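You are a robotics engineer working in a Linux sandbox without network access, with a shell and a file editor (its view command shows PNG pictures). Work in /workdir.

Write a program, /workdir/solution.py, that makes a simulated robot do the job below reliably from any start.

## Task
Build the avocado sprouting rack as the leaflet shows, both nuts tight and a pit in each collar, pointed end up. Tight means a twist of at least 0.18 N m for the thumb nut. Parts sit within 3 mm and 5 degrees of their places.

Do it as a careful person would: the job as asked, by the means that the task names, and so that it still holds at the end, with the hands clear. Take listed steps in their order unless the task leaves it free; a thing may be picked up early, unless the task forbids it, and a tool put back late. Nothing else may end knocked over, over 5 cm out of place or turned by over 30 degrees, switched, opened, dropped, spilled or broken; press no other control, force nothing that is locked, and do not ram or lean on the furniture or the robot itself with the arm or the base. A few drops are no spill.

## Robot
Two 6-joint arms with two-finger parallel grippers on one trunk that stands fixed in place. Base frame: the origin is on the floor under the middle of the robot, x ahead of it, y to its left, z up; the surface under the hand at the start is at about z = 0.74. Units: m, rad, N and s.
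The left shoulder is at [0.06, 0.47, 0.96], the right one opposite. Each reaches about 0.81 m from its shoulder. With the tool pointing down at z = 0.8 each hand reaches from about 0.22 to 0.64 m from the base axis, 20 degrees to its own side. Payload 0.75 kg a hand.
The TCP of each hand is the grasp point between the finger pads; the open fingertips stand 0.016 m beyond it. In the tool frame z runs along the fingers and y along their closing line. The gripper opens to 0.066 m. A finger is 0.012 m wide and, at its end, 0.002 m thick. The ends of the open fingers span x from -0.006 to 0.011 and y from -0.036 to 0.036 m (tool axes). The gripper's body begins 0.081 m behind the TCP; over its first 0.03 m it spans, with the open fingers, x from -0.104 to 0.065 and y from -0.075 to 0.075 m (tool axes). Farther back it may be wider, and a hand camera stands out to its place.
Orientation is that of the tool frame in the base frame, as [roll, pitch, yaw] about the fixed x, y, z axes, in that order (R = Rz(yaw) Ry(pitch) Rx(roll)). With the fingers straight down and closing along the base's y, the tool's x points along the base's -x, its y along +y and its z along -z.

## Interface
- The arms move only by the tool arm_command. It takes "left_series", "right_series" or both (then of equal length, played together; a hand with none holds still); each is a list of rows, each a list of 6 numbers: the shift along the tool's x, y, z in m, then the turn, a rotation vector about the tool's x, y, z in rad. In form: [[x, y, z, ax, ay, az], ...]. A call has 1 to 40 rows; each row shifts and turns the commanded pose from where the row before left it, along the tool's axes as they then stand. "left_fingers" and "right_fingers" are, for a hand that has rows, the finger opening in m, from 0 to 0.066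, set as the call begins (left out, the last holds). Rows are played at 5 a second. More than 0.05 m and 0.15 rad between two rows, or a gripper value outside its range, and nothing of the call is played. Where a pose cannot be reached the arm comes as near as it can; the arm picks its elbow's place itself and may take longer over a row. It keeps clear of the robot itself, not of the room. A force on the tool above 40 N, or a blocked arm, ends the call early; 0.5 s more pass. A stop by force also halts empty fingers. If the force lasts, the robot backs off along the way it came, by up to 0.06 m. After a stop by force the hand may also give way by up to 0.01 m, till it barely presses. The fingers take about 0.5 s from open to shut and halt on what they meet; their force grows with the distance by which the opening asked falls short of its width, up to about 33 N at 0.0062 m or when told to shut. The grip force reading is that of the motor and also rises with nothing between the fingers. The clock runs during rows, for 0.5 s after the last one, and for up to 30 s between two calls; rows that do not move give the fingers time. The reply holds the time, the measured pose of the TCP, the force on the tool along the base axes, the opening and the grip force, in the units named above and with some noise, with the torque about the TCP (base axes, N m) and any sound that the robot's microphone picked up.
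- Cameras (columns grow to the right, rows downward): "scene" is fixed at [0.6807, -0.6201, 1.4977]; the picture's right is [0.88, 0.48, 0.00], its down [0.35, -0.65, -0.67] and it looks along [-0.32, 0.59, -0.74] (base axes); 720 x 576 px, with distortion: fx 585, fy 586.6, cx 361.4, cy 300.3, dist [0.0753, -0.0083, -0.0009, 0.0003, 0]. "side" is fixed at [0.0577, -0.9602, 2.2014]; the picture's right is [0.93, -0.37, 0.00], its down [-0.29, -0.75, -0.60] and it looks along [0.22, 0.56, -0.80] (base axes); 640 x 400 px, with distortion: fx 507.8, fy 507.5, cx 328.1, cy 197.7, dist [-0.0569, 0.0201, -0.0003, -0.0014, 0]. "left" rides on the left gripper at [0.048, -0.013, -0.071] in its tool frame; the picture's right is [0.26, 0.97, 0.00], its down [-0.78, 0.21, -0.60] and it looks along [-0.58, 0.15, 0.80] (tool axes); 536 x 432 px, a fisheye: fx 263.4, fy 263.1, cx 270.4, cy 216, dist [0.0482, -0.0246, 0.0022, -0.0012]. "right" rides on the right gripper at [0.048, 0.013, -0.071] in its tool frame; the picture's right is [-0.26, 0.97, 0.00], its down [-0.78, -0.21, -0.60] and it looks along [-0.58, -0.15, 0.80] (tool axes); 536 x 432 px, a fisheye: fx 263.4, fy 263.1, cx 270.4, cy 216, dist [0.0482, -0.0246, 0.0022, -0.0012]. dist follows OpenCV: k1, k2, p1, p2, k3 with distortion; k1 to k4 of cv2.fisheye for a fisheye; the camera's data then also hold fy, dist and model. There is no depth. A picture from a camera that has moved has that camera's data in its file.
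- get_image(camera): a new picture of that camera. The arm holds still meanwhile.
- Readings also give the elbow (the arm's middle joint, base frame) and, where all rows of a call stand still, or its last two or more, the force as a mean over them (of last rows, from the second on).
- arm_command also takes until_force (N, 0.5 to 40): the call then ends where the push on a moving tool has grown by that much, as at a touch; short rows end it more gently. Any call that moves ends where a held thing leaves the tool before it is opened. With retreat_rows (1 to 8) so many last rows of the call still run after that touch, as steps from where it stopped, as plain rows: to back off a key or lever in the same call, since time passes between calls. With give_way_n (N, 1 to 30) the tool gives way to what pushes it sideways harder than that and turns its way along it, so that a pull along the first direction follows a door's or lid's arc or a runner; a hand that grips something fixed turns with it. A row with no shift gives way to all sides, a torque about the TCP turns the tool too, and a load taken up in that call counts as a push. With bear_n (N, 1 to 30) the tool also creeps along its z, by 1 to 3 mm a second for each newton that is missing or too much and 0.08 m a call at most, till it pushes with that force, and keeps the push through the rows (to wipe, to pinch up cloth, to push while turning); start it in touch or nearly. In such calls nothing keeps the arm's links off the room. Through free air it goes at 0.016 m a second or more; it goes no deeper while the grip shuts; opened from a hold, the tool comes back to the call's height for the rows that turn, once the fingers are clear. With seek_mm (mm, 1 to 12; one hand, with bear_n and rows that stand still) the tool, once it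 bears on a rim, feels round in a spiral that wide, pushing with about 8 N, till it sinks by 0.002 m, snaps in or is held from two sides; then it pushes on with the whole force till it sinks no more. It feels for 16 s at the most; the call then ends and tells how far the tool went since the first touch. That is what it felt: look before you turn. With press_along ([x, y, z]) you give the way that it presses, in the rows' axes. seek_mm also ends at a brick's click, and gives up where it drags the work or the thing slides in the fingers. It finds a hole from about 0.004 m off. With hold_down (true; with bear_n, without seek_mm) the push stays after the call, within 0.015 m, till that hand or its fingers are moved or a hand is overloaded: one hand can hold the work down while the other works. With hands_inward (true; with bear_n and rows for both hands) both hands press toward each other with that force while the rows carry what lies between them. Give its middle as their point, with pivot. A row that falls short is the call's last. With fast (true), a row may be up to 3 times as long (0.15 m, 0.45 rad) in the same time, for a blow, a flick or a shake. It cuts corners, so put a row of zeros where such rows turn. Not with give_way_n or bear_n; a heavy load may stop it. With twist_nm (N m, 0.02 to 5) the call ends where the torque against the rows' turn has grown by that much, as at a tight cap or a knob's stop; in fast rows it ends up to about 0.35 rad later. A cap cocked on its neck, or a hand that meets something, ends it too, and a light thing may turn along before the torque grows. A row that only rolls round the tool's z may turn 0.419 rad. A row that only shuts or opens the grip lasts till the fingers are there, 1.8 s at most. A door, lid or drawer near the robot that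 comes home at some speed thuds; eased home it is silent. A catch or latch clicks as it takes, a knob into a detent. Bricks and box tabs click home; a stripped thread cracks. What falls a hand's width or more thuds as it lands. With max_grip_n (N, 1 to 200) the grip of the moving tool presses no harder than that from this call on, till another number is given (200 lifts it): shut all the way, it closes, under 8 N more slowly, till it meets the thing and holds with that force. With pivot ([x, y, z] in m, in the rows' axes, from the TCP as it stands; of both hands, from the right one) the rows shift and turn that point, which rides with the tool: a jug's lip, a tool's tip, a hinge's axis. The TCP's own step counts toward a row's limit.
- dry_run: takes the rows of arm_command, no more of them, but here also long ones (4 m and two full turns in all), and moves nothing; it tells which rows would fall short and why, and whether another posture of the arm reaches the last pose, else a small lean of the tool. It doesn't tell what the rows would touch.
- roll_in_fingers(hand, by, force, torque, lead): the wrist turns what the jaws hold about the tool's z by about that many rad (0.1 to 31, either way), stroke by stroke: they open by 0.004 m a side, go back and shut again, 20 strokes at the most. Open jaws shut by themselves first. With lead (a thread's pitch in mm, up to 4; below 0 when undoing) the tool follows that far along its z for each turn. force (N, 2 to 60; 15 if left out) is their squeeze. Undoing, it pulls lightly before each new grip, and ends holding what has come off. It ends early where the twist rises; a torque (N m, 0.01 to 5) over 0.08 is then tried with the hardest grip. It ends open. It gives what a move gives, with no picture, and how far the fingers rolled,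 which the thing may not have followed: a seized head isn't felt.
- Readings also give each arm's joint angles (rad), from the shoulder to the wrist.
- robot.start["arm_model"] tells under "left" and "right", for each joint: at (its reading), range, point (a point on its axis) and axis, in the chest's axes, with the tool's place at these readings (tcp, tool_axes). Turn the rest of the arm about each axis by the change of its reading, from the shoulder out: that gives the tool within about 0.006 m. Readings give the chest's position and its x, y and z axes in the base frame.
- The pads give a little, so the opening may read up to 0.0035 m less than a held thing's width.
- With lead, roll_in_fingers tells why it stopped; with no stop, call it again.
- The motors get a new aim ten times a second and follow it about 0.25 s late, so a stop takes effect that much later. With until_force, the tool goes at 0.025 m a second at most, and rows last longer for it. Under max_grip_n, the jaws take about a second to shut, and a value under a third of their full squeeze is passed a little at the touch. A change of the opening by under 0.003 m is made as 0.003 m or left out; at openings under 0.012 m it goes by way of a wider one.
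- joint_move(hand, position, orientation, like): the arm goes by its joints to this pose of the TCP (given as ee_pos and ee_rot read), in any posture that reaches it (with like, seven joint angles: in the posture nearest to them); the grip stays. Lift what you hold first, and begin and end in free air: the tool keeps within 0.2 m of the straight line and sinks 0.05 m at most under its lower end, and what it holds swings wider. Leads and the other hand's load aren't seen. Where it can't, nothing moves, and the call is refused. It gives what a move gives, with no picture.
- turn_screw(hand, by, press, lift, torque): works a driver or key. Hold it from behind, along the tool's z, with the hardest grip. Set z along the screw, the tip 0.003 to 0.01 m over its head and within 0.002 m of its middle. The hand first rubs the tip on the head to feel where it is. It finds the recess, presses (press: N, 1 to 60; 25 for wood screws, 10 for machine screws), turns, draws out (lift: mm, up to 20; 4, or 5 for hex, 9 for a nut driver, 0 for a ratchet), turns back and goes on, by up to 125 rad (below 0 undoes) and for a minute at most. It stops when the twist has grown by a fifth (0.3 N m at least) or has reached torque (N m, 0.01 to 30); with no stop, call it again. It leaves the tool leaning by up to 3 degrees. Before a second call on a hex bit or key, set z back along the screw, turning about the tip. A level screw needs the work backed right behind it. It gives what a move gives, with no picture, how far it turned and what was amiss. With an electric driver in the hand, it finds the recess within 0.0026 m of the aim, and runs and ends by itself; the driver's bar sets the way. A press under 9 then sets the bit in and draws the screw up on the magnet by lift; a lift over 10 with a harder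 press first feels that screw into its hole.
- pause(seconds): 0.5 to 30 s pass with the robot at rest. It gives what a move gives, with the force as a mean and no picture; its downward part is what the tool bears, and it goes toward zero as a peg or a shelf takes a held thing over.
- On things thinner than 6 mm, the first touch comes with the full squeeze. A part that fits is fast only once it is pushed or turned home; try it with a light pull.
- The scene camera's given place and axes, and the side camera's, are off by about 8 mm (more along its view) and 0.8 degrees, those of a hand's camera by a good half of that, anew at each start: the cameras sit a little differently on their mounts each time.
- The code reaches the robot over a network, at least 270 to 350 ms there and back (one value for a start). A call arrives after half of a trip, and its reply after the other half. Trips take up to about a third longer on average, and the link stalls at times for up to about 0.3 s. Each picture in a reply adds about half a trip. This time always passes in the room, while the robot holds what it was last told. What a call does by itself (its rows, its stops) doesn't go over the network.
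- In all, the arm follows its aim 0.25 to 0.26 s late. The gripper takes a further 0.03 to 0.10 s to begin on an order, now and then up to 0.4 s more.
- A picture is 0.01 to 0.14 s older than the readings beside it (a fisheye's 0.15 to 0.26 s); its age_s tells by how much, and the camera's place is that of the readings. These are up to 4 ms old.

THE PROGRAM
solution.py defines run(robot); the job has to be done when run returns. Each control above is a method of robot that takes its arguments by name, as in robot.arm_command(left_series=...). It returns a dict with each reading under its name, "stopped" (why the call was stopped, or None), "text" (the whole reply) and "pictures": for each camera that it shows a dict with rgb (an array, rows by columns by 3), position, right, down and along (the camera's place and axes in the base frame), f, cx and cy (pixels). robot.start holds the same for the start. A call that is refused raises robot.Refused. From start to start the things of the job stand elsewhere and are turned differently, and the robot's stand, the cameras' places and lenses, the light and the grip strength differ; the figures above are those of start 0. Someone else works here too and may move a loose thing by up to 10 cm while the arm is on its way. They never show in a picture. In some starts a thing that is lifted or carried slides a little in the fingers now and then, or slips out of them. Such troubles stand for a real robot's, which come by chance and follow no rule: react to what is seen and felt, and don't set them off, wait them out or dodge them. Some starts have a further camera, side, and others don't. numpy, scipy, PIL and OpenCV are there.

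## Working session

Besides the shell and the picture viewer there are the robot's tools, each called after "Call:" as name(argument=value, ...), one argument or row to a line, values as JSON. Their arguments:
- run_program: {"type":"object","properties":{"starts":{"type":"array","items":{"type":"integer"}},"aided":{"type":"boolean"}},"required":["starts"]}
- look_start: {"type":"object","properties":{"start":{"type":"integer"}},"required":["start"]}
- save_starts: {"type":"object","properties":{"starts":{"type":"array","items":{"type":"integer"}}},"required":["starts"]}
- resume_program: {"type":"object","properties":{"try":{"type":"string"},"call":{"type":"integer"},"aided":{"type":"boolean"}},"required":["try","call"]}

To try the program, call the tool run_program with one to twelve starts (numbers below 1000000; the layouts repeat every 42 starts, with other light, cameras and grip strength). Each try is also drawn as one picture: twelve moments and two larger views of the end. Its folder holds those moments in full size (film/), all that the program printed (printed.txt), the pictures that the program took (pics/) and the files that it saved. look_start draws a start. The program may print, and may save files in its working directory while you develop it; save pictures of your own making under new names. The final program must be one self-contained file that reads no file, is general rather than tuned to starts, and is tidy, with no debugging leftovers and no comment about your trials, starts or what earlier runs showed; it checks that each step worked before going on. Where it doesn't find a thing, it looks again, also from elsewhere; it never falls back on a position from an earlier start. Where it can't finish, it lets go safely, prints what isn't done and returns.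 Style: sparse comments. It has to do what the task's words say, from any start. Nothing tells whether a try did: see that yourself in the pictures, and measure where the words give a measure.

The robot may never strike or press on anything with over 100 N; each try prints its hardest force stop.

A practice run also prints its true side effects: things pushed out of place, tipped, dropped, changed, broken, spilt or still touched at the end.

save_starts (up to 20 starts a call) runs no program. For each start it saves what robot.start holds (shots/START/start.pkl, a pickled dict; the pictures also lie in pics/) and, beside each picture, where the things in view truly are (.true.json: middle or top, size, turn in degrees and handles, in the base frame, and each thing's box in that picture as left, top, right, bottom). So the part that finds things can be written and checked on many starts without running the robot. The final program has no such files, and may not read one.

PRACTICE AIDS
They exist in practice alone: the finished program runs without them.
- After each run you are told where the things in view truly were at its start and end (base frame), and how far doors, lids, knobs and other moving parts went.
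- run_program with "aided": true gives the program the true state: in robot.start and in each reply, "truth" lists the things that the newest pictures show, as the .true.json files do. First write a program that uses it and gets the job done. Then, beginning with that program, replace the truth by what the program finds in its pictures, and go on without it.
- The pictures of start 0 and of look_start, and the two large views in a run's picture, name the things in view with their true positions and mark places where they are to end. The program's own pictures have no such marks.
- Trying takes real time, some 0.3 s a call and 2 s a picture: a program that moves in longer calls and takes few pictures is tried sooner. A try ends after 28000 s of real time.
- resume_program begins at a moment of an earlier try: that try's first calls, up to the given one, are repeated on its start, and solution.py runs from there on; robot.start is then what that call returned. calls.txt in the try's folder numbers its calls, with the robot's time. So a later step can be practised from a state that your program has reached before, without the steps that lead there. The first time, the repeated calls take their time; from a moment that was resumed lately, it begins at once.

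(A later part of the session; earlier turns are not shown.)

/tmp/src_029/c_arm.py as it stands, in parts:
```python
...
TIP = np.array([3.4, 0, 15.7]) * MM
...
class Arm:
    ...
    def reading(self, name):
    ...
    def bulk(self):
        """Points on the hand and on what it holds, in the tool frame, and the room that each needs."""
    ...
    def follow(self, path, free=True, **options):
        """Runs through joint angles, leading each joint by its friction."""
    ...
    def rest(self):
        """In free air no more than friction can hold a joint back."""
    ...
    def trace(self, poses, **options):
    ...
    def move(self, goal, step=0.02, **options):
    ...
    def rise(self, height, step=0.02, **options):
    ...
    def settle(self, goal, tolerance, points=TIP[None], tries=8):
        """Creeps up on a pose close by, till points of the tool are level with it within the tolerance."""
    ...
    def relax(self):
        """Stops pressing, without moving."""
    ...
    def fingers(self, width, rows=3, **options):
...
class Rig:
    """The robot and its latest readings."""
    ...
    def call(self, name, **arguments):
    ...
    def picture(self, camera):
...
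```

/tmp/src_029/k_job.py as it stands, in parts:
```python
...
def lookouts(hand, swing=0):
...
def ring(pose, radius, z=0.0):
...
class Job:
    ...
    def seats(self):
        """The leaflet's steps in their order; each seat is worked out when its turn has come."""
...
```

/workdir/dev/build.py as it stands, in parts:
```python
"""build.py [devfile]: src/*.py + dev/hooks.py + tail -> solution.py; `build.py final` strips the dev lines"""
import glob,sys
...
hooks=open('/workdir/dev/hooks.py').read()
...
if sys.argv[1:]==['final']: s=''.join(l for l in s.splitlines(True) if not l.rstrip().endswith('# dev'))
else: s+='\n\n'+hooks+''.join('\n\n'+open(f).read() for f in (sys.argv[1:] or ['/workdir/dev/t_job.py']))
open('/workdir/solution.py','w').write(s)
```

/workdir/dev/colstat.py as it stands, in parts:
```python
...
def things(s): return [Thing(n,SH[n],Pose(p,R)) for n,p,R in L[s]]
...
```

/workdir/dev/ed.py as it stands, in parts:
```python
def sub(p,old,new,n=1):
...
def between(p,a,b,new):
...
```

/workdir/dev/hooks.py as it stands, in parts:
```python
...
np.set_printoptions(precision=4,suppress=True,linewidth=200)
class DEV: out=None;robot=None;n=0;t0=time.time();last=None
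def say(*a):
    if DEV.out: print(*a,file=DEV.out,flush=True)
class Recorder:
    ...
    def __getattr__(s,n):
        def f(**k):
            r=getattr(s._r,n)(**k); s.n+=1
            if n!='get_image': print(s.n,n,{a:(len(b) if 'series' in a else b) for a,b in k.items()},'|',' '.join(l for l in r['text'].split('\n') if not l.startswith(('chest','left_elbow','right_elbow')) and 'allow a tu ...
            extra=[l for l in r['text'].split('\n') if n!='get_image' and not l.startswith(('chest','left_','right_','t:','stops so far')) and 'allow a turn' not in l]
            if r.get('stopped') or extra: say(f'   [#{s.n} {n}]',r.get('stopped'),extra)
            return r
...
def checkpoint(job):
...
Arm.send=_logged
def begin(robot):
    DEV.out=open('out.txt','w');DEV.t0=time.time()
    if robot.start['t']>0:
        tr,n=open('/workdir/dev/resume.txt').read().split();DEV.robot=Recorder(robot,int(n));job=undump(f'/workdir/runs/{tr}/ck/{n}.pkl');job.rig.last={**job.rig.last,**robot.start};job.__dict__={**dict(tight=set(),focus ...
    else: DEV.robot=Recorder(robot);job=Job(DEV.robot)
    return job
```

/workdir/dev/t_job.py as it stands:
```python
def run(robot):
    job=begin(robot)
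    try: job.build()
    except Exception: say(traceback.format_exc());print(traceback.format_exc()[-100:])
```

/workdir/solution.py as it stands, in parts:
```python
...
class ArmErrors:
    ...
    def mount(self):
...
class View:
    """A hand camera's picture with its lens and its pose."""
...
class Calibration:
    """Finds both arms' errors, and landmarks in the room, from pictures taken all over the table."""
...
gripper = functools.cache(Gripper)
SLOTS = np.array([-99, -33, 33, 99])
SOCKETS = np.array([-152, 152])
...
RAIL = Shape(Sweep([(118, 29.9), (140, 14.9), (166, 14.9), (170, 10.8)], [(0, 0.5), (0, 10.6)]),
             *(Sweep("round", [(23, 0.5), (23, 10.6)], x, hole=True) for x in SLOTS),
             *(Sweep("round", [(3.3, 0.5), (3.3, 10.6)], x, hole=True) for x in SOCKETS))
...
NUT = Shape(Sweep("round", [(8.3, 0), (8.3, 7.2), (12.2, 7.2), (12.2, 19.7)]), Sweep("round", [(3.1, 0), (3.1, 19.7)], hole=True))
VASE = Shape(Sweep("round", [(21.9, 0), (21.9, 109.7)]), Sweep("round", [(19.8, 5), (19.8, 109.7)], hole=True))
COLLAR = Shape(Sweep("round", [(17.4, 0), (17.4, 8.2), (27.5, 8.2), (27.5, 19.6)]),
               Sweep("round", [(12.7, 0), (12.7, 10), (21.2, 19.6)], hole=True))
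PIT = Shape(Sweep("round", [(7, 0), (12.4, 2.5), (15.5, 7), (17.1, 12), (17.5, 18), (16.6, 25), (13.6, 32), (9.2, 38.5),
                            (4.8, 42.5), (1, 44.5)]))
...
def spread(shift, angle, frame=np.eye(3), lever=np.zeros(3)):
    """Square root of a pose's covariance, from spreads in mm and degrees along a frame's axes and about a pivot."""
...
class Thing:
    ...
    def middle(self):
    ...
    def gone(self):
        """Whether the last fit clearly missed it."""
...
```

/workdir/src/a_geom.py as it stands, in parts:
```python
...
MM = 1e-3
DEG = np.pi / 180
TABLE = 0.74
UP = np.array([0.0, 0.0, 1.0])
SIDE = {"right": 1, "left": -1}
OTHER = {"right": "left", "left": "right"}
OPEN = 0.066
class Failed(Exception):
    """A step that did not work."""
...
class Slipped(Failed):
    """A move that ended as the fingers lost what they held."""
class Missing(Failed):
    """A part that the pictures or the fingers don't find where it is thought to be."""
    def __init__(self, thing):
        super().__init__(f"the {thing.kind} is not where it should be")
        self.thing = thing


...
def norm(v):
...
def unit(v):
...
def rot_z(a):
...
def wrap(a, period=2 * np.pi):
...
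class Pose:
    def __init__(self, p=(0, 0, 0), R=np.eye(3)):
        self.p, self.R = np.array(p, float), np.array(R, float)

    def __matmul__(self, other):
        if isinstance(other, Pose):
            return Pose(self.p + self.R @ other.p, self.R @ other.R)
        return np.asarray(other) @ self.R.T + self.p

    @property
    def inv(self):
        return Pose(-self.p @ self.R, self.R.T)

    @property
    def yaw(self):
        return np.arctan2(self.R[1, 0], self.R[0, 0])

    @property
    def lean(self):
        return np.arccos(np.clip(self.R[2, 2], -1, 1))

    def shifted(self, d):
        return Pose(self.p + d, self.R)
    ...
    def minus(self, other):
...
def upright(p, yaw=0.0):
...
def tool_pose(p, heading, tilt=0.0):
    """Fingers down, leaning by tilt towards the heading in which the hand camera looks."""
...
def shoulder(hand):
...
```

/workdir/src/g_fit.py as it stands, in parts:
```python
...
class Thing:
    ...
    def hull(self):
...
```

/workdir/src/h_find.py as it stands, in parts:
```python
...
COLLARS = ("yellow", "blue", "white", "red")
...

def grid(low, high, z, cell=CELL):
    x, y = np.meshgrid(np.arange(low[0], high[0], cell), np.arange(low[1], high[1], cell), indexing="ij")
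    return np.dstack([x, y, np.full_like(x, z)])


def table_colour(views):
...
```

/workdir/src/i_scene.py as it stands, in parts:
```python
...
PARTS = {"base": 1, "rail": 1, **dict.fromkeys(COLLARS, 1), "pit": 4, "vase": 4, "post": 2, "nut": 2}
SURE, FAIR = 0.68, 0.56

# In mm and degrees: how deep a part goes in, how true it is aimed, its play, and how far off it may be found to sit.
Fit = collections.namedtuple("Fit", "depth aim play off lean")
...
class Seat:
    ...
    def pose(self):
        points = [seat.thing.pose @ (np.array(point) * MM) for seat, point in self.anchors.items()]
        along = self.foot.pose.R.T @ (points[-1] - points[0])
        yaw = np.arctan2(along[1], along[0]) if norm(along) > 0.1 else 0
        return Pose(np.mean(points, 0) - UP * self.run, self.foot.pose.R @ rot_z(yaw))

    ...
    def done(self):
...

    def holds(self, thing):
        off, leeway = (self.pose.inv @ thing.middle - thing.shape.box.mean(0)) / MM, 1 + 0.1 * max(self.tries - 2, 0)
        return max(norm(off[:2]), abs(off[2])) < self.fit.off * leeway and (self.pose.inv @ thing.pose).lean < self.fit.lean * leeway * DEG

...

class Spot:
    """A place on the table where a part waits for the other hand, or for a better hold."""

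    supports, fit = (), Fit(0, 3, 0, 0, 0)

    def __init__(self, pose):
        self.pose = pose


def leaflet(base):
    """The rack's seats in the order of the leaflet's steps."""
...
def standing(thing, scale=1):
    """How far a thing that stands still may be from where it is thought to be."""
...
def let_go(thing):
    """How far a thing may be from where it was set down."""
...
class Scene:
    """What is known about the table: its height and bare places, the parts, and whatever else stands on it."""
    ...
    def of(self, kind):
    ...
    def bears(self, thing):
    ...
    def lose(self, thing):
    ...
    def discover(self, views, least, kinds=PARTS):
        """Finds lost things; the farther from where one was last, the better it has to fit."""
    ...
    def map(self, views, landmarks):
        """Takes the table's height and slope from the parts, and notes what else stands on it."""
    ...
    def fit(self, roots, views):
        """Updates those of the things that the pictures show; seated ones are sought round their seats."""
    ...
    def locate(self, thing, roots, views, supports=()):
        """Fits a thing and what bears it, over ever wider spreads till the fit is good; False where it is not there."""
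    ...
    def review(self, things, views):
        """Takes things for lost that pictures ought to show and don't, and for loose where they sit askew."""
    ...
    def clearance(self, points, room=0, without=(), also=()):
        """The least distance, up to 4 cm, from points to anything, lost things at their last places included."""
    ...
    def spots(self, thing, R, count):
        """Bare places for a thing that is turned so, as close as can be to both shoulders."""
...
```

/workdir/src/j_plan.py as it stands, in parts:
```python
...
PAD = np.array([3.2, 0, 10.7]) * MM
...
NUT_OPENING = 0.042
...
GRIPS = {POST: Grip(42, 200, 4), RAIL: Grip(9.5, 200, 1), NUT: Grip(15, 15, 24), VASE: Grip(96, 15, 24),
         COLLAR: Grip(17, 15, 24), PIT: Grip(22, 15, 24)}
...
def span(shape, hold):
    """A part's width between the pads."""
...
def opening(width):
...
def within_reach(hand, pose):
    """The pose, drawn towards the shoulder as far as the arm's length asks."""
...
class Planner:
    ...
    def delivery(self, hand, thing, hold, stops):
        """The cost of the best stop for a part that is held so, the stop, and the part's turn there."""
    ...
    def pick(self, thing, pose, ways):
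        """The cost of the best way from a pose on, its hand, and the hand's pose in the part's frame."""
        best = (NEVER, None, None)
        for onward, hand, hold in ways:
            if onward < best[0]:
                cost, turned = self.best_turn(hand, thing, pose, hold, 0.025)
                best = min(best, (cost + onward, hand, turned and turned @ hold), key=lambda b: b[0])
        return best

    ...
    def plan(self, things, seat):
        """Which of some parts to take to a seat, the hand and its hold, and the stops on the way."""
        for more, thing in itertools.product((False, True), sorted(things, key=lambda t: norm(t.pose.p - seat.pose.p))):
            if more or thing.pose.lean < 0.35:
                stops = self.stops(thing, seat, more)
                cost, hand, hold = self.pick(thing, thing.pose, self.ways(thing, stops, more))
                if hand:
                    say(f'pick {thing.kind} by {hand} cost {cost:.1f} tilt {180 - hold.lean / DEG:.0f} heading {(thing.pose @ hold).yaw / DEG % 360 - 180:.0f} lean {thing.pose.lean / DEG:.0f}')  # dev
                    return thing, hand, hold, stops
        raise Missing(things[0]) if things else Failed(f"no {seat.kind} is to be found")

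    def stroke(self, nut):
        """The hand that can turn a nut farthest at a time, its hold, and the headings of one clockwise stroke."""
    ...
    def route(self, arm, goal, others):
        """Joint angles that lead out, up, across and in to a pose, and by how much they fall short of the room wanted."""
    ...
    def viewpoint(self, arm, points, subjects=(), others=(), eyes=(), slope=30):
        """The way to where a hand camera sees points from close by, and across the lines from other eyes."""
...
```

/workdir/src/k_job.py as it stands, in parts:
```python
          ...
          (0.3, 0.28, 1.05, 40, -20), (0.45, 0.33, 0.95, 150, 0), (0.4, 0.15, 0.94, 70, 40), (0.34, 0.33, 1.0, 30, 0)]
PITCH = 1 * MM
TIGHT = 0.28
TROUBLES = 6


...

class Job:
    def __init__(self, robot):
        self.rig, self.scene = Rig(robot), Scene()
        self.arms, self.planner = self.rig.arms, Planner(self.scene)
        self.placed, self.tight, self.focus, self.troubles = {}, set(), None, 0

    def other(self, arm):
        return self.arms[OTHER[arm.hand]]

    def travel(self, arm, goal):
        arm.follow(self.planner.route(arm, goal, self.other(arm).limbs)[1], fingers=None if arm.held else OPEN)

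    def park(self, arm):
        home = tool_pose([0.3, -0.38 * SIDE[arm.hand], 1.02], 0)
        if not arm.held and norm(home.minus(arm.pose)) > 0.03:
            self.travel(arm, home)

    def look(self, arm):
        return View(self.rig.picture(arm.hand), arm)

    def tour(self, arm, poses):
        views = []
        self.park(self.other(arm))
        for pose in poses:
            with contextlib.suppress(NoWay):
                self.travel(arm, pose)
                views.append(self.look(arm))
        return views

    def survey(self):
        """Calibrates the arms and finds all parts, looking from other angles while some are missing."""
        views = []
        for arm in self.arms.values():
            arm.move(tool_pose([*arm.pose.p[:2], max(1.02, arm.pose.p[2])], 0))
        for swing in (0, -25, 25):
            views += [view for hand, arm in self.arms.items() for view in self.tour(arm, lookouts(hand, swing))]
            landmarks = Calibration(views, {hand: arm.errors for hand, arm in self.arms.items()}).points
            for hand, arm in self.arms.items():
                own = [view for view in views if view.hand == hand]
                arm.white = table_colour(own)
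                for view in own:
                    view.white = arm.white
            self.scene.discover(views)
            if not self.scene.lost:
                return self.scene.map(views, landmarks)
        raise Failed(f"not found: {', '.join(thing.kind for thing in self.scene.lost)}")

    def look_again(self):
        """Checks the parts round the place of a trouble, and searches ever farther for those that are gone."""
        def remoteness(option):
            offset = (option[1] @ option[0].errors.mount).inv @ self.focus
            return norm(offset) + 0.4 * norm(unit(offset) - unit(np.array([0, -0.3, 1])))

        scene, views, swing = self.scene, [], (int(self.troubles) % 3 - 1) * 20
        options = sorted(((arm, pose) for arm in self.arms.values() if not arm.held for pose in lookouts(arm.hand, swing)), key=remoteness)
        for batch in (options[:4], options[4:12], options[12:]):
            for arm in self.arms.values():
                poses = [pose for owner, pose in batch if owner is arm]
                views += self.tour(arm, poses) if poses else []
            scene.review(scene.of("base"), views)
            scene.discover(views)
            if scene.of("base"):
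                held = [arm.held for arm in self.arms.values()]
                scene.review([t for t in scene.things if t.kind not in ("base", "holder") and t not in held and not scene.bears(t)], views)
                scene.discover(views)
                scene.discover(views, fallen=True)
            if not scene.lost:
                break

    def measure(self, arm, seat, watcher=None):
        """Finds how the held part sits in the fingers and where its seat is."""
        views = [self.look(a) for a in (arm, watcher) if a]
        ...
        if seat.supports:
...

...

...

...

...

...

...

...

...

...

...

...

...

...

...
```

```bash
cd /workdir && python3 - <<'E'
import sys;sys.path.insert(0,'dev')
from ed import *
p='src/j_plan.py'
sub(p,'''        raise Missing(things[0]) if things else Failed(f"no {seat.kind} is to be found")
''','''        raise Failed(f"no hand can bring a {name(seat.kind)} to its place" if things else f"a {name(seat.kind)} is missing")

    def onward(self, arm, seat, direct):
        """Stops that a hand can get to with what it holds; at worst places to put it down as it hangs."""
        for more in (False, True):
            stops = self.stops(arm.held, seat, more)[not direct:]
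            if self.delivery(arm.hand, arm.held, arm.hold, stops)[1]:
                return stops
        return [(0, spot) for a in range(0, 360, 45) for spot in self.scene.spots(arm.held, rot_z(a * DEG) @ arm.held.pose.R, 3)]
''')
p='src/a_geom.py'
sub(p,'''f"the {thing.kind} is not''','''f"the {name(thing.kind)} is not''')
p='src/h_find.py'
sub(p,'''def grid(''','''def name(kind):
    return f"{kind} collar" if kind in COLLARS else kind


def grid(''')
p='src/i_scene.py'
sub(p,'''SURE, FAIR = 0.68, 0.56
''','''SURE, FAIR = 0.68, 0.56
THREAD, PITCH = 6 * MM, 1 * MM
''')
sub(p,"points = [seat.thing.pose @","points = [(seat.thing or seat).pose @")
sub(p,"UP * self.run, self.foot","UP * min(self.run, THREAD), self.foot")
between(p,'    def holds(self','class Spot','''    def holds(self, thing, share=1.0):
        """Whether a part sits here, within a share of what is allowed; after many tries a little more will do."""
        off, share = (self.pose.inv @ thing.middle - thing.shape.box.mean(0)) / MM, share + 0.1 * max(self.tries - 2, 0)
        height = max(off[2], 0) if thing.shape is NUT else abs(off[2])
        return max(norm(off[:2]), height) < self.fit.off * share and (self.pose.inv @ thing.pose).lean < self.fit.lean * share * DEG

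    def take(self, thing):
        lower = (self.pose.p - thing.pose.p)[2]
        if thing.shape is NUT and abs(lower) > 2.5 * MM:
            self.run = np.clip(min(self.run, THREAD) + lower, 0, THREAD)
        if thing.shape is not PIT:
            thing.pose = Pose([*thing.middle[:2], self.pose.p[2]], self.pose.R)
        self.thing, thing.seat = thing, self

    def clear(self):
        self.thing.seat = None
        self.thing, self.run, self.tight = None, 0.0, False


''')
p='src/k_job.py'
sub(p,'''PITCH = 1 * MM
TIGHT = 0.28
TROUBLES = 6
''','''TIGHT = 0.28
STEPS, TROUBLES = 150, 25
''')
between(p,'class Job:',None,'''class Job:
    def __init__(self, robot):
        self.rig, self.scene = Rig(robot), Scene()
        self.arms, self.planner, self.seats = self.rig.arms, Planner(self.scene), leaflet(self.scene.base)
        self.focus, self.stop, self.troubles, self.inspected = np.array([0.45, 0, TABLE]), None, 0, False

    def other(self, arm):
        return self.arms[OTHER[arm.hand]]

    def is_loose(self, thing):
        return thing in self.scene.things and thing not in self.scene.rack and all(arm.held is not thing for arm in self.arms.values())

    def travel(self, arm, goal):
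        try:
            path = self.planner.route(arm, goal, self.other(arm).limbs)[1]
        except NoWay:
            self.planner.tried.append(goal)
            raise
        arm.follow(path, fingers=None if arm.held else OPEN)

    def park(self, arm):
        home = tool_pose([0.3, -0.38 * SIDE[arm.hand], 1.02], 0)
        if not arm.held and norm(home.minus(arm.pose)) > 0.03:
            self.travel(arm, home)

    # ------------------------------------------------------------ looking

    def look(self, arm):
        return View(self.rig.picture(arm.hand), arm)

    def tour(self, arm, poses):
        views = []
        self.park(self.other(arm))
        for pose in poses:
            with contextlib.suppress(NoWay):
                self.travel(arm, pose)
                views.append(self.look(arm))
        return views

    def survey(self):
        """Calibrates the arms and finds all parts, looking from other angles while some are missing."""
        views = []
        for arm in self.arms.values():
            arm.move(tool_pose([*arm.pose.p[:2], max(1.02, arm.pose.p[2])], 0))
        for swing in (0, -25, 25):
            latest = [view for hand, arm in self.arms.items() for view in self.tour(arm, lookouts(hand, swing + 5 * self.troubles))]
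            views += latest
            landmarks = Calibration(views, {hand: arm.errors for hand, arm in self.arms.items()}).points
            for hand, arm in self.arms.items():
                own = [view for view in views if view.hand == hand]
                arm.white = table_colour(own)
                for view in own:
                    view.white = arm.white
            self.scene.discover(latest, FAIR if swing else SURE)
            if not self.scene.lost:
                break
        if self.scene.base in self.scene.lost:
            raise Failed("the base is missing")
        self.scene.map(views, landmarks)

    def look_again(self):
        """Checks the parts round the place of a trouble, and searches ever farther for those that are gone."""
        def remoteness(option):
            offset = (option[1] @ option[0].errors.mount).inv @ self.focus
            return norm(offset) + 0.4 * norm(unit(offset) - unit(np.array([0, -0.3, 1])))

        scene, views, swing = self.scene, [], (self.troubles % 3 - 1) * 20
        options = sorted(((arm, pose) for arm in self.arms.values() if not arm.held for pose in lookouts(arm.hand, swing)), key=remoteness)
        for batch, least in ((options[:5], SURE), (options[5:12], SURE), (options[12:], FAIR)):
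            for arm in self.arms.values():
                poses = [pose for owner, pose in batch if owner is arm]
                views += self.tour(arm, poses) if poses else []
            scene.review(scene.of("base"), views)
            scene.discover(views, least, ["base"])
            if scene.of("base"):
                tops = [t for t in scene.things if t.kind in PARTS and (self.is_loose(t) or t.seat and not scene.bears(t))]
                scene.review([t for t in tops if norm((t.middle - self.focus)[:2]) < 0.15], views)
                scene.discover(views, least)
            if not scene.lost:
                break

    def measure(self, arm, stop, watcher=None):
        """Finds how the held part sits in the fingers and where its seat is; False where the part is not made out."""
        if not arm.holding:
            raise Slipped(f"the {name(arm.held.kind)} has left the fingers")
        views = [self.look(a) for a in (arm, watcher) if a]
        thing, tool = arm.held, arm.errors.tool(views[0].q)
        thing.pose = tool @ arm.hold.inv
        roots = [spread([1.5 * s, 0.6, 1.5 * s], [0.8, 2 * s, 0.8], tool.R, thing.pose.p - tool @ PAD) for s in (1, 2.5, 6)]
        found = self.scene.locate(thing, roots, views, stop.supports)
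        arm.hold = thing.pose.inv @ tool
        for support in stop.supports:
            if support.gone:
                raise Missing(support)
        return found

    def watch(self, arm, seat, goal):
        """Brings the free hand to where it sees the part go in, if there is such a place."""
        thing, watcher, depth, place = arm.held, self.other(arm), seat.fit.depth * MM, seat.pose
        others = [Thing("hand", gripper(66), goal(z)) for z in (depth + 0.005, 0, 0.04, 0.08)] + arm.limbs
        eyes = [goal(depth) @ arm.errors.mount.p]
        if thing.shape is RAIL:
            place, eyes = place @ Pose([-np.sign(arm.hold.p[0] + SIDE[arm.hand] * MM) * SOCKETS[1] * MM, 0, 0]), []
        points = np.vstack([ring(place, min(thing.shape.box[1, 1], 0.02), depth + z) for z in (2 * MM, 0.02)])
        with contextlib.suppress(NoWay):
            watcher.follow(self.planner.viewpoint(watcher, points, [thing, *seat.supports], others, eyes, 15 if thing.shape is PIT else 30))
            return watcher

    def inspect(self):
        """Looks at the finished rack from several sides: all that could still shift shows in the pits."""
        pits, views = self.scene.of("pit"), []
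        for arm in self.arms.values():
            self.park(self.other(arm))
            pair, eyes = sorted(pits, key=lambda pit: norm(pit.pose.p - shoulder(arm.hand)))[:2], []
            points = np.vstack([ring(pit.pose, 0.015, 0.025) for pit in pair])
            with contextlib.suppress(NoWay):
                for _ in range(2):
                    arm.follow(self.planner.viewpoint(arm, points, pair, self.other(arm).limbs, eyes, 15))
                    views.append(self.look(arm))
                    eyes.append(views[-1].pose.p)
        self.scene.review(pits, views)
        self.inspected = True

    # ------------------------------------------------------------ taking and setting down

    def reach(self, arm, thing, hold):
        """Brings the open fingers down round a part."""
        self.focus, tool = thing.pose.p, thing.pose @ hold
        above = thing.hull[:, 2].max() + 0.022 - (tool @ TIP)[2]
        self.park(self.other(arm))
        self.travel(arm, within_reach(arm.hand, tool.shifted(UP * above)))
        roots = [standing(thing, scale) for scale in ((1,) if thing.seat else (1, 3))]
        if not self.scene.locate(thing, roots, [self.look(arm)]) and (thing.gone or not thing.seat):
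            raise Missing(thing)
        tool = thing.pose @ hold
        close = within_reach(arm.hand, tool.shifted(UP * (above - 0.015)))
        arm.move(close, 0.01, fingers=opening(span(thing.shape, hold)))
        arm.settle(close, 2 * MM, tries=3)
        arm.move(tool.shifted(UP * 2 * MM), 0.008)
        arm.settle(tool.shifted(UP * MM), 0.9 * MM, tries=5)

    def grip(self, arm, thing, hold, force):
        arm.fingers(0, 6, max_grip_n=force)
        say('    shut', arm.width, arm.reading('grip_force'))  # dev
        if abs(arm.width - span(thing.shape, hold)) > 5 * MM:
            raise Missing(thing)

    def pick(self, arm, thing, hold):
        self.reach(arm, thing, hold)
        self.grip(arm, thing, hold, GRIPS[thing.shape].force)
        off = (arm.pose.inv @ (thing.pose @ hold @ PAD))[1]
        arm.held, arm.hold, self.stop = thing, thing.pose.inv @ arm.pose @ Pose([0, off, 0]), None
        self.lift(arm)

    def lift(self, arm):
        """Draws the held part straight up till it is free."""
        heights = np.arange(0.025, 0.11, 0.01)
        free = (z for z in heights if self.scene.clearance(arm.held.hull + UP * z, without=[arm.held]) > 4 * MM)
        arm.rise(next(free, heights[0]), 0.005)

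    def deliver(self, arm, stops):
        """Sets the held part down at the best of the stops, and looks how it has come to stand."""
        thing, planned = arm.held, arm.hold
        cost, stop, turned = self.planner.delivery(arm.hand, thing, planned, stops)
        if stop is None:
            raise Failed(f"the {name(thing.kind)} cannot be set down as it is held")
        say(f'  deliver {thing.kind} by {arm.hand} to', (stop.pose.p / MM).round(), f'cost {cost:.1f}', 'seat' if stop.supports else f'spot lean {stop.pose.lean / DEG:.0f}')  # dev

        def goal(height):
            return (stop.pose @ turned @ arm.hold).shifted(UP * height)

        self.focus, self.stop, self.inspected = stop.pose.p, stop, False
        stop.tries += 1
        self.park(self.other(arm))
        self.travel(arm, within_reach(arm.hand, goal(max(stop.fit.depth * MM + 0.012, 0.036 * bool(stop.supports)))))
        watcher = self.watch(arm, stop, goal) if stop.supports else None
        if not self.measure(arm, stop, watcher) and stop.supports:
            raise Missing(thing)
        if norm(arm.hold.minus(planned) * ([1] * 3 + [0.08] * 3)) > 0.011:
            return say('   slid', arm.hold.minus(planned))  # dev
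            return
        self.insert(arm, stop, goal, watcher)
        self.release(arm)
        thing.pose = stop.pose @ turned
        found = self.scene.locate(thing, [let_go(thing)], [self.look(a) for a in (arm, watcher) if a], stop.supports)
        report('  placed', thing, stop)  # dev
        if not found:
            raise Missing(thing)

    def insert(self, arm, stop, goal, watcher):
        """Lowers the held part; where it catches, lifts it a little, looks, and aims anew."""
        thing, depth, aim = arm.held, stop.fit.depth * MM, stop.fit.aim * MM
        feet, level = np.array([[x * MM, 0, 0] for x in (SOCKETS if thing.shape is RAIL else [0])]), depth
        for attempt in range(6):
            if stop.supports:
                arm.move(goal(level + 5 * MM), 0.005)
                arm.settle(goal(level + 5 * MM), 2 * aim, arm.hold.inv @ feet, 3)
                self.measure(arm, stop, watcher)
            astray = rot_z(2.4 * (attempt + 4 * self.troubles))[:, 0] * aim * (attempt > 1)
            arm.settle(goal(level + 3 * MM).shifted(astray), aim, arm.hold.inv @ feet)
            self.sink(arm, goal(0).shifted(astray), level, (0.5 if thing.shape is PIT else 2.5) * MM)
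            if not stop.supports:
                return
            self.measure(arm, stop, watcher)
            gap = (stop.pose.inv @ (thing.pose @ feet))[:, 2].max()
            say('    gap', ((thing.pose @ feet - stop.pose @ feet) / MM).round(1).ravel())  # dev
            if gap < (2.3 + 0.15 * attempt) * MM:
                return
            level = depth if gap > depth - 4 * MM else gap
        raise Failed(f"the {name(thing.kind)} does not go in")

    def sink(self, arm, bottom, level, press):
        """Goes down by steps, till the part meets something."""
        calm = arm.reading("contact_force")[2]
        steps = sorted({h for h in (level - 5 * MM, level - 11 * MM, level - 17 * MM, min(level - 5 * MM, 6 * MM)) if h > 3 * MM})
        for height in steps[::-1] + [-press, -press - 2 * MM]:
            arm.move(bottom.shifted(UP * height), 0.003, free=False)
            left, push = arm.pose @ PAD - bottom @ PAD, arm.reading("contact_force")[2] - calm
            say(f'    sunk to {height / MM:.0f}:', (left / MM).round(1), round(push, 1), arm.reading('contact_force'))  # dev
            if push > 5 or left[2] < 0.3 * MM:
                break
        arm.relax()

    def release(self, arm):
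        thing, arm.held = arm.held, None
        arm.fingers(opening(arm.width))
        self.leave(arm, thing)

    def leave(self, arm, thing):
        arm.rise(thing.hull[:, 2].max() + 0.01 - (arm.pose @ TIP)[2], 0.008)
        arm.rise(0.012, fingers=OPEN)

    def tighten(self, seat):
        """Runs a nut down with a light grip that slips at the end, then twists it tight with a hard one."""
        nut = seat.thing
        hand, hold, headings = self.planner.stroke(nut)
        say(f'tighten by {hand} tilt {180 - hold.lean / DEG:.0f} arc {len(headings) * 5 - 5}')  # dev
        arm, first, arc = self.arms[hand], headings[0], headings[0] - headings[-1]
        pace, snug, twist, unseen = 0.3 if hold.lean > 3.1 else 0.15, False, TIGHT, 0

        def tools(start, end, step, sink=0.0):
            shares = np.linspace(0, 1, 2 + int(abs(end - start) / step))[1:]
            return [upright(nut.pose.p - UP * sink * share, start + (end - start) * share) @ hold for share in shares]

        self.reach(arm, nut, upright((0, 0, 0), first - seat.pose.yaw) @ hold)
        for _ in range(int(9 * 2 * np.pi / arc) + 12):
            hard = snug or seat.run > THREAD + PITCH
            self.grip(arm, nut, hold, 200 if hard else GRIPS[NUT].force)
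            angle, calm = min(arc, 0.8) if hard else arc, arm.reading("torque")[2]
            path = tools(first, first - angle, 0.03 if hard else pace, 0.6 * MM + PITCH * angle / (2 * np.pi))
            try:
                arm.trace(path, free=False, fast=not hard, twist_nm=twist if hard else 0.13)
                tight = snug = hard and arm.reading("torque")[2] - calm > TIGHT
                twist = max(twist - 0.02 * hard, 0.21)
            except Twisted:
                tight, snug = hard, True
            except Slipped:
                tight, snug, unseen = False, False, np.pi
            say('    stroke', hard, tight, arm.reading('torque'), arm.reading('contact_force'), ((arm.pose.inv @ (nut.pose @ hold @ PAD) - PAD) / MM).round(1))  # dev
            arm.fingers(NUT_OPENING)
            arm.rest()
            turned = wrap(first - arc / 2 - (arm.pose @ hold.inv).yaw) + arc / 2
            views = [self.look(arm)] if tight else []
            arm.trace(tools(first - turned, first, pace), fast=True)
            seat.run, unseen = seat.run + PITCH * turned / (2 * np.pi), unseen + turned
            nut.pose = Pose([*nut.pose.p[:2], seat.pose.p[2]], nut.pose.R)
            if snug or unseen > 3:
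                self.scene.locate(nut, [spread([1, 1, 1.5 if tight else 0.2], 0.3)], [self.look(arm)] + views)
                say('    height', ((seat.pose.inv @ nut.pose.p) / MM).round(1), round(seat.run / MM, 1))  # dev
                seat.take(nut)
                unseen = 0
            seat.tight = tight and seat.run > THREAD - 2 * MM
            if seat.tight:
                break
            arm.settle(upright(nut.pose.p, first) @ hold, 1.5 * MM, PAD[None], 3)
        self.leave(arm, nut)
        if not seat.tight:
            raise Failed("the nut does not get tight")

    # ------------------------------------------------------------ the whole job

    def first_open(self):
        """The first seat whose step is not done, after noting the parts that have come to sit in theirs."""
        for seat in self.seats:
            for thing in self.scene.of(seat.kind):
                if not seat.thing and self.is_loose(thing) and seat.holds(thing):
                    seat.take(thing)
            if not seat.done:
                return seat

    def set_down(self, arm, due=None):
        """Gets rid of what a hand still holds: into its seat if that is due, but after two tries onto the table."""
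        seat = next(seat for seat in self.seats if seat.kind == arm.held.kind and not seat.thing)
        self.deliver(arm, self.planner.onward(arm, seat, seat is due and seat.tries % 3 != 2))

    def advance(self):
        """Takes the job one leg further; False where it is done."""
        checkpoint(self)  # dev
        if self.scene.bare is None:
            self.survey()
            return True
        if self.scene.base in self.scene.lost:
            raise Missing(self.scene.base)
        seat, holder = self.first_open(), next((arm for arm in self.arms.values() if arm.held), None)
        if holder:
            self.set_down(holder, seat)
        elif seat and seat.thing:
            self.tighten(seat)
        elif seat:
            thing, hand, hold, stops = self.planner.plan(list(filter(self.is_loose, self.scene.of(seat.kind))), seat)
            self.pick(self.arms[hand], thing, hold)
            self.deliver(self.arms[hand], stops)
        elif not self.inspected:
            self.inspect()
        else:
            return False
        return True

    def free(self, arm):
        """Gets a hand out of touch after a trouble, and notes what it has lost."""
        thing, scene = arm.held, self.scene
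        arm.rest()
        if thing:
            arm.fingers(0, 5)
            if not arm.holding:
                floor = self.focus[2] if norm((thing.pose.p - self.focus)[:2]) < 0.015 else scene.table
                arm.held, thing.pose = None, thing.pose.shifted(UP * (floor - thing.hull[:, 2].min()))
                self.focus = thing.pose.p
                scene.lose(thing)
            elif self.stop in self.seats and self.stop.holds(thing, 0.7):
                self.release(arm)
            else:
                self.lift(arm)
        points, room = arm.bulk()
        if arm.held or scene.clearance(arm.pose @ points, room) < 0.012:
            if not arm.held:
                arm.fingers(arm.width + 0.012 * (0.004 < arm.width and arm.reading("grip_force") > 5))
            arm.rise(max(scene.table + 0.2 - arm.pose.p[2], 0.02), 0.01)

    def recover(self, trouble):
        scene = self.scene
        self.planner.tried += [arm.pose for arm in self.arms.values()]
        for arm in self.arms.values():
            self.free(arm)
        if scene.bare is not None:
            if isinstance(trouble, Missing) and self.is_loose(trouble.thing):
                scene.lose(trouble.thing)
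            if not self.seats[2].thing and self.stop in self.seats:
                scene.lose(scene.base)
            self.look_again()

    def build(self):
        trouble = None
        for _ in range(STEPS):
            try:
                if trouble:
                    self.recover(trouble)
                    trouble = None
                if not self.advance():
                    return
            except Failed as failure:
                trouble, self.troubles = failure, self.troubles + 1
                print(f"Trouble: {trouble}.")
                say('TROUBLE', trouble)  # dev
                if self.troubles == TROUBLES:
                    return

    def wind_up(self):
        """Lets go of everything, draws the hands back, and tells what is not done."""
        for arm in self.arms.values():
            with contextlib.suppress(Failed):
                self.free(arm)
            for _ in range(3):
                with contextlib.suppress(Failed):
                    if arm.held:
                        self.set_down(arm)
        for arm in [*self.arms.values()] * 2:
            with contextlib.suppress(Failed):
                self.park(arm)
        left = [f"a {name(seat.kind)} is not {'tight' if seat.thing else 'in its place'}" for seat in self.seats if not seat.done]
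        print(f"Not done: {'; '.join(left)}." if left else "The rack is built.")


def run(robot):
    job = Job(robot)
    try:
        job.build()
    finally:
        job.wind_up()
''')
sub('src/i_scene.py','''        self.pose = pose


def leaflet''','''        self.pose, self.tries = pose, 0


def leaflet''')
sub('src/c_arm.py','''    @property
    def lead(self):''','''    @property
    def holding(self):
        return self.width > 0.4 * self.held.shape.box[1, 1] + 4 * MM

    @property
    def lead(self):''')
sub('src/j_plan.py',"turned and turned @ hold","turned and turned @ hold")
p='dev/hooks.py'
sub(p,"r=getattr(s._r,n)(**k); s.n+=1\n","r=getattr(s._r,n)(**k); s.n+=1\n            if n=='get_image' and r.get('truth'): DEV.truths=(DEV.truths+[r['truth']])[-4:]\n")
sub(p,"last=None\n","last=None;truths=[]\n")
sub(p,"def begin(robot):",'''WORD={'base':'base','rail':'rail','post':'post','nut':'nut','vase':'vase','pit':'avocado','red':'red','blue':'blue','white':'white','yellow':'yellow'}
def true_of(thing):
    for T in DEV.truths[::-1]:
        T=T['things'] if isinstance(T,dict) else T
        c=[t for t in T if WORD[thing.kind] in t['name'] and norm(np.array(t['centre'])-thing.middle)<.03]
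        if c: return min(c,key=lambda t:norm(np.array(t['centre'])-thing.middle))
def report(label,thing,stop):
    rel=stop.pose.inv@thing.pose;off=(stop.pose.inv@thing.middle-thing.shape.box.mean(0))/MM;t=true_of(thing);more=''
    if t:
        more=f"true tilt {t['tilt']} z {t['centre'][2]}"
        for s in stop.supports:
            u=true_of(s)
            if u and s.shape in (VASE,COLLAR): more+=f" off {np.round(1e3*(np.array(t['centre'])-u['centre'])[:2])} its tilt {u['tilt']}"
    say(label,thing.kind,'off',off.round(1),f'lean {rel.lean/DEG:.1f}',(rel.R[:2,2]/DEG).round(1),'holds' if not stop.supports or stop.holds(thing) else 'ASKEW',more)
def verdict(job):
    T={}
    for c in ('left','right','scene'):
        r=job.rig.call('get_image',camera=c).get('truth') or []
        for t in (r['things'] if isinstance(r,dict) else r): T[t['name'],tuple(np.round(t['centre'],2))]=t
    T=list(T.values());B=[t for t in T if 'base' in t['name']];R=[t for t in T if 'rail' in t['name']]
    if not B: return
    b=upright(B[0]['centre'],B[0]['yaw']*DEG);rows=[]
    for t in sorted(T,key=lambda t:(t['name'].split()[-1],-t['centre'][1])):
        p=(b.inv@np.array(t['centre']))/MM;x=min([*SLOTS,*SOCKETS,0],key=lambda x:abs(x-p[0]))
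        rows.append(f"{t['name'].split()[-1][:3]}{x}:{p[0]-x:.0f},{p[1]:.0f},z{t['centre'][2]*1e3:.0f},t{t['tilt']}")
    say('VERDICT',' '.join(rows))
def begin(robot):''')
sub(p,"job.__dict__={**dict(tight=set(),focus=None),**job.__dict__,'troubles':0};job.scene.__dict__.setdefault('lost',[])","job.troubles=0")
open('dev/t_job.py','w').write('''def run(robot):
    job=begin(robot)
    try: job.build()
    except Exception: say(traceback.format_exc());print(traceback.format_exc()[-100:])
    try: job.wind_up();verdict(job)
    except Exception: say(traceback.format_exc());print(traceback.format_exc()[-100:])
    say('END',job.rig.last['t'],round(time.time()-DEV.t0),round(time.process_time()))
''')
E
python3 dev/build.py && python3 -m pyflakes solution.py 2>/dev/null | head; grep -n "\bname\b" src/*.py | grep -v "name(" | head -20
```

```text
src/c_arm.py:17:    def reading(self, name):
src/c_arm.py:18:        return self.rig.last[f"{self.hand}_{name}"]
src/c_arm.py:139:    def call(self, name, **arguments):
src/c_arm.py:141:            reply = getattr(self.robot, name)(**arguments)
src/c_arm.py:143:            raise Failed(f"{name} was refused: {refusal}") from None
```

```bash
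cd /workdir; ls; ls src dev; wc -l src/* solution.py
```

```text
cache
dev
pics
runs
shots
solution.py
src
start0
tmp
dev:
__pycache__
brief.sh
build.py
c2.py
cache.py
colstat.py
d1.py
d2.py
d3.py
d4.py
ed.py
fake.py
fingerfit.py
fingerfit2.py
fitstat.py
hooks.py
kinfit.py
label.py
lib0.py
m1.py
measure.py
offl.py
ov.py
plot.py
pv.py
rec.py
resume.txt
servoid.py
servoid2.py
sfm.py
sol.py
sol029.py
t_common.py
t_id.py
t_job.py
t_show.py
t_survey.py
t_wrist.py
t_x.py
tn.py
util.py
x.py
z1.py
z2.py
z3.py
z4.py

src:
a_geom.py
b_errors.py
c_arm.py
d_view.py
e_slam.py
f_shapes.py
f_shapez.py
g_fit.py
h_find.py
i_scene.py
j_plan.py
k_job.py
   187 src/a_geom.py
    43 src/b_errors.py
   154 src/c_arm.py
   111 src/d_view.py
   150 src/e_slam.py
   121 src/f_shapes.py
    21 src/f_shapez.py
   129 src/g_fit.py
   143 src/h_find.py
   264 src/i_scene.py
   217 src/j_plan.py
   410 src/k_job.py
  2054 solution.py
  4004 total
```

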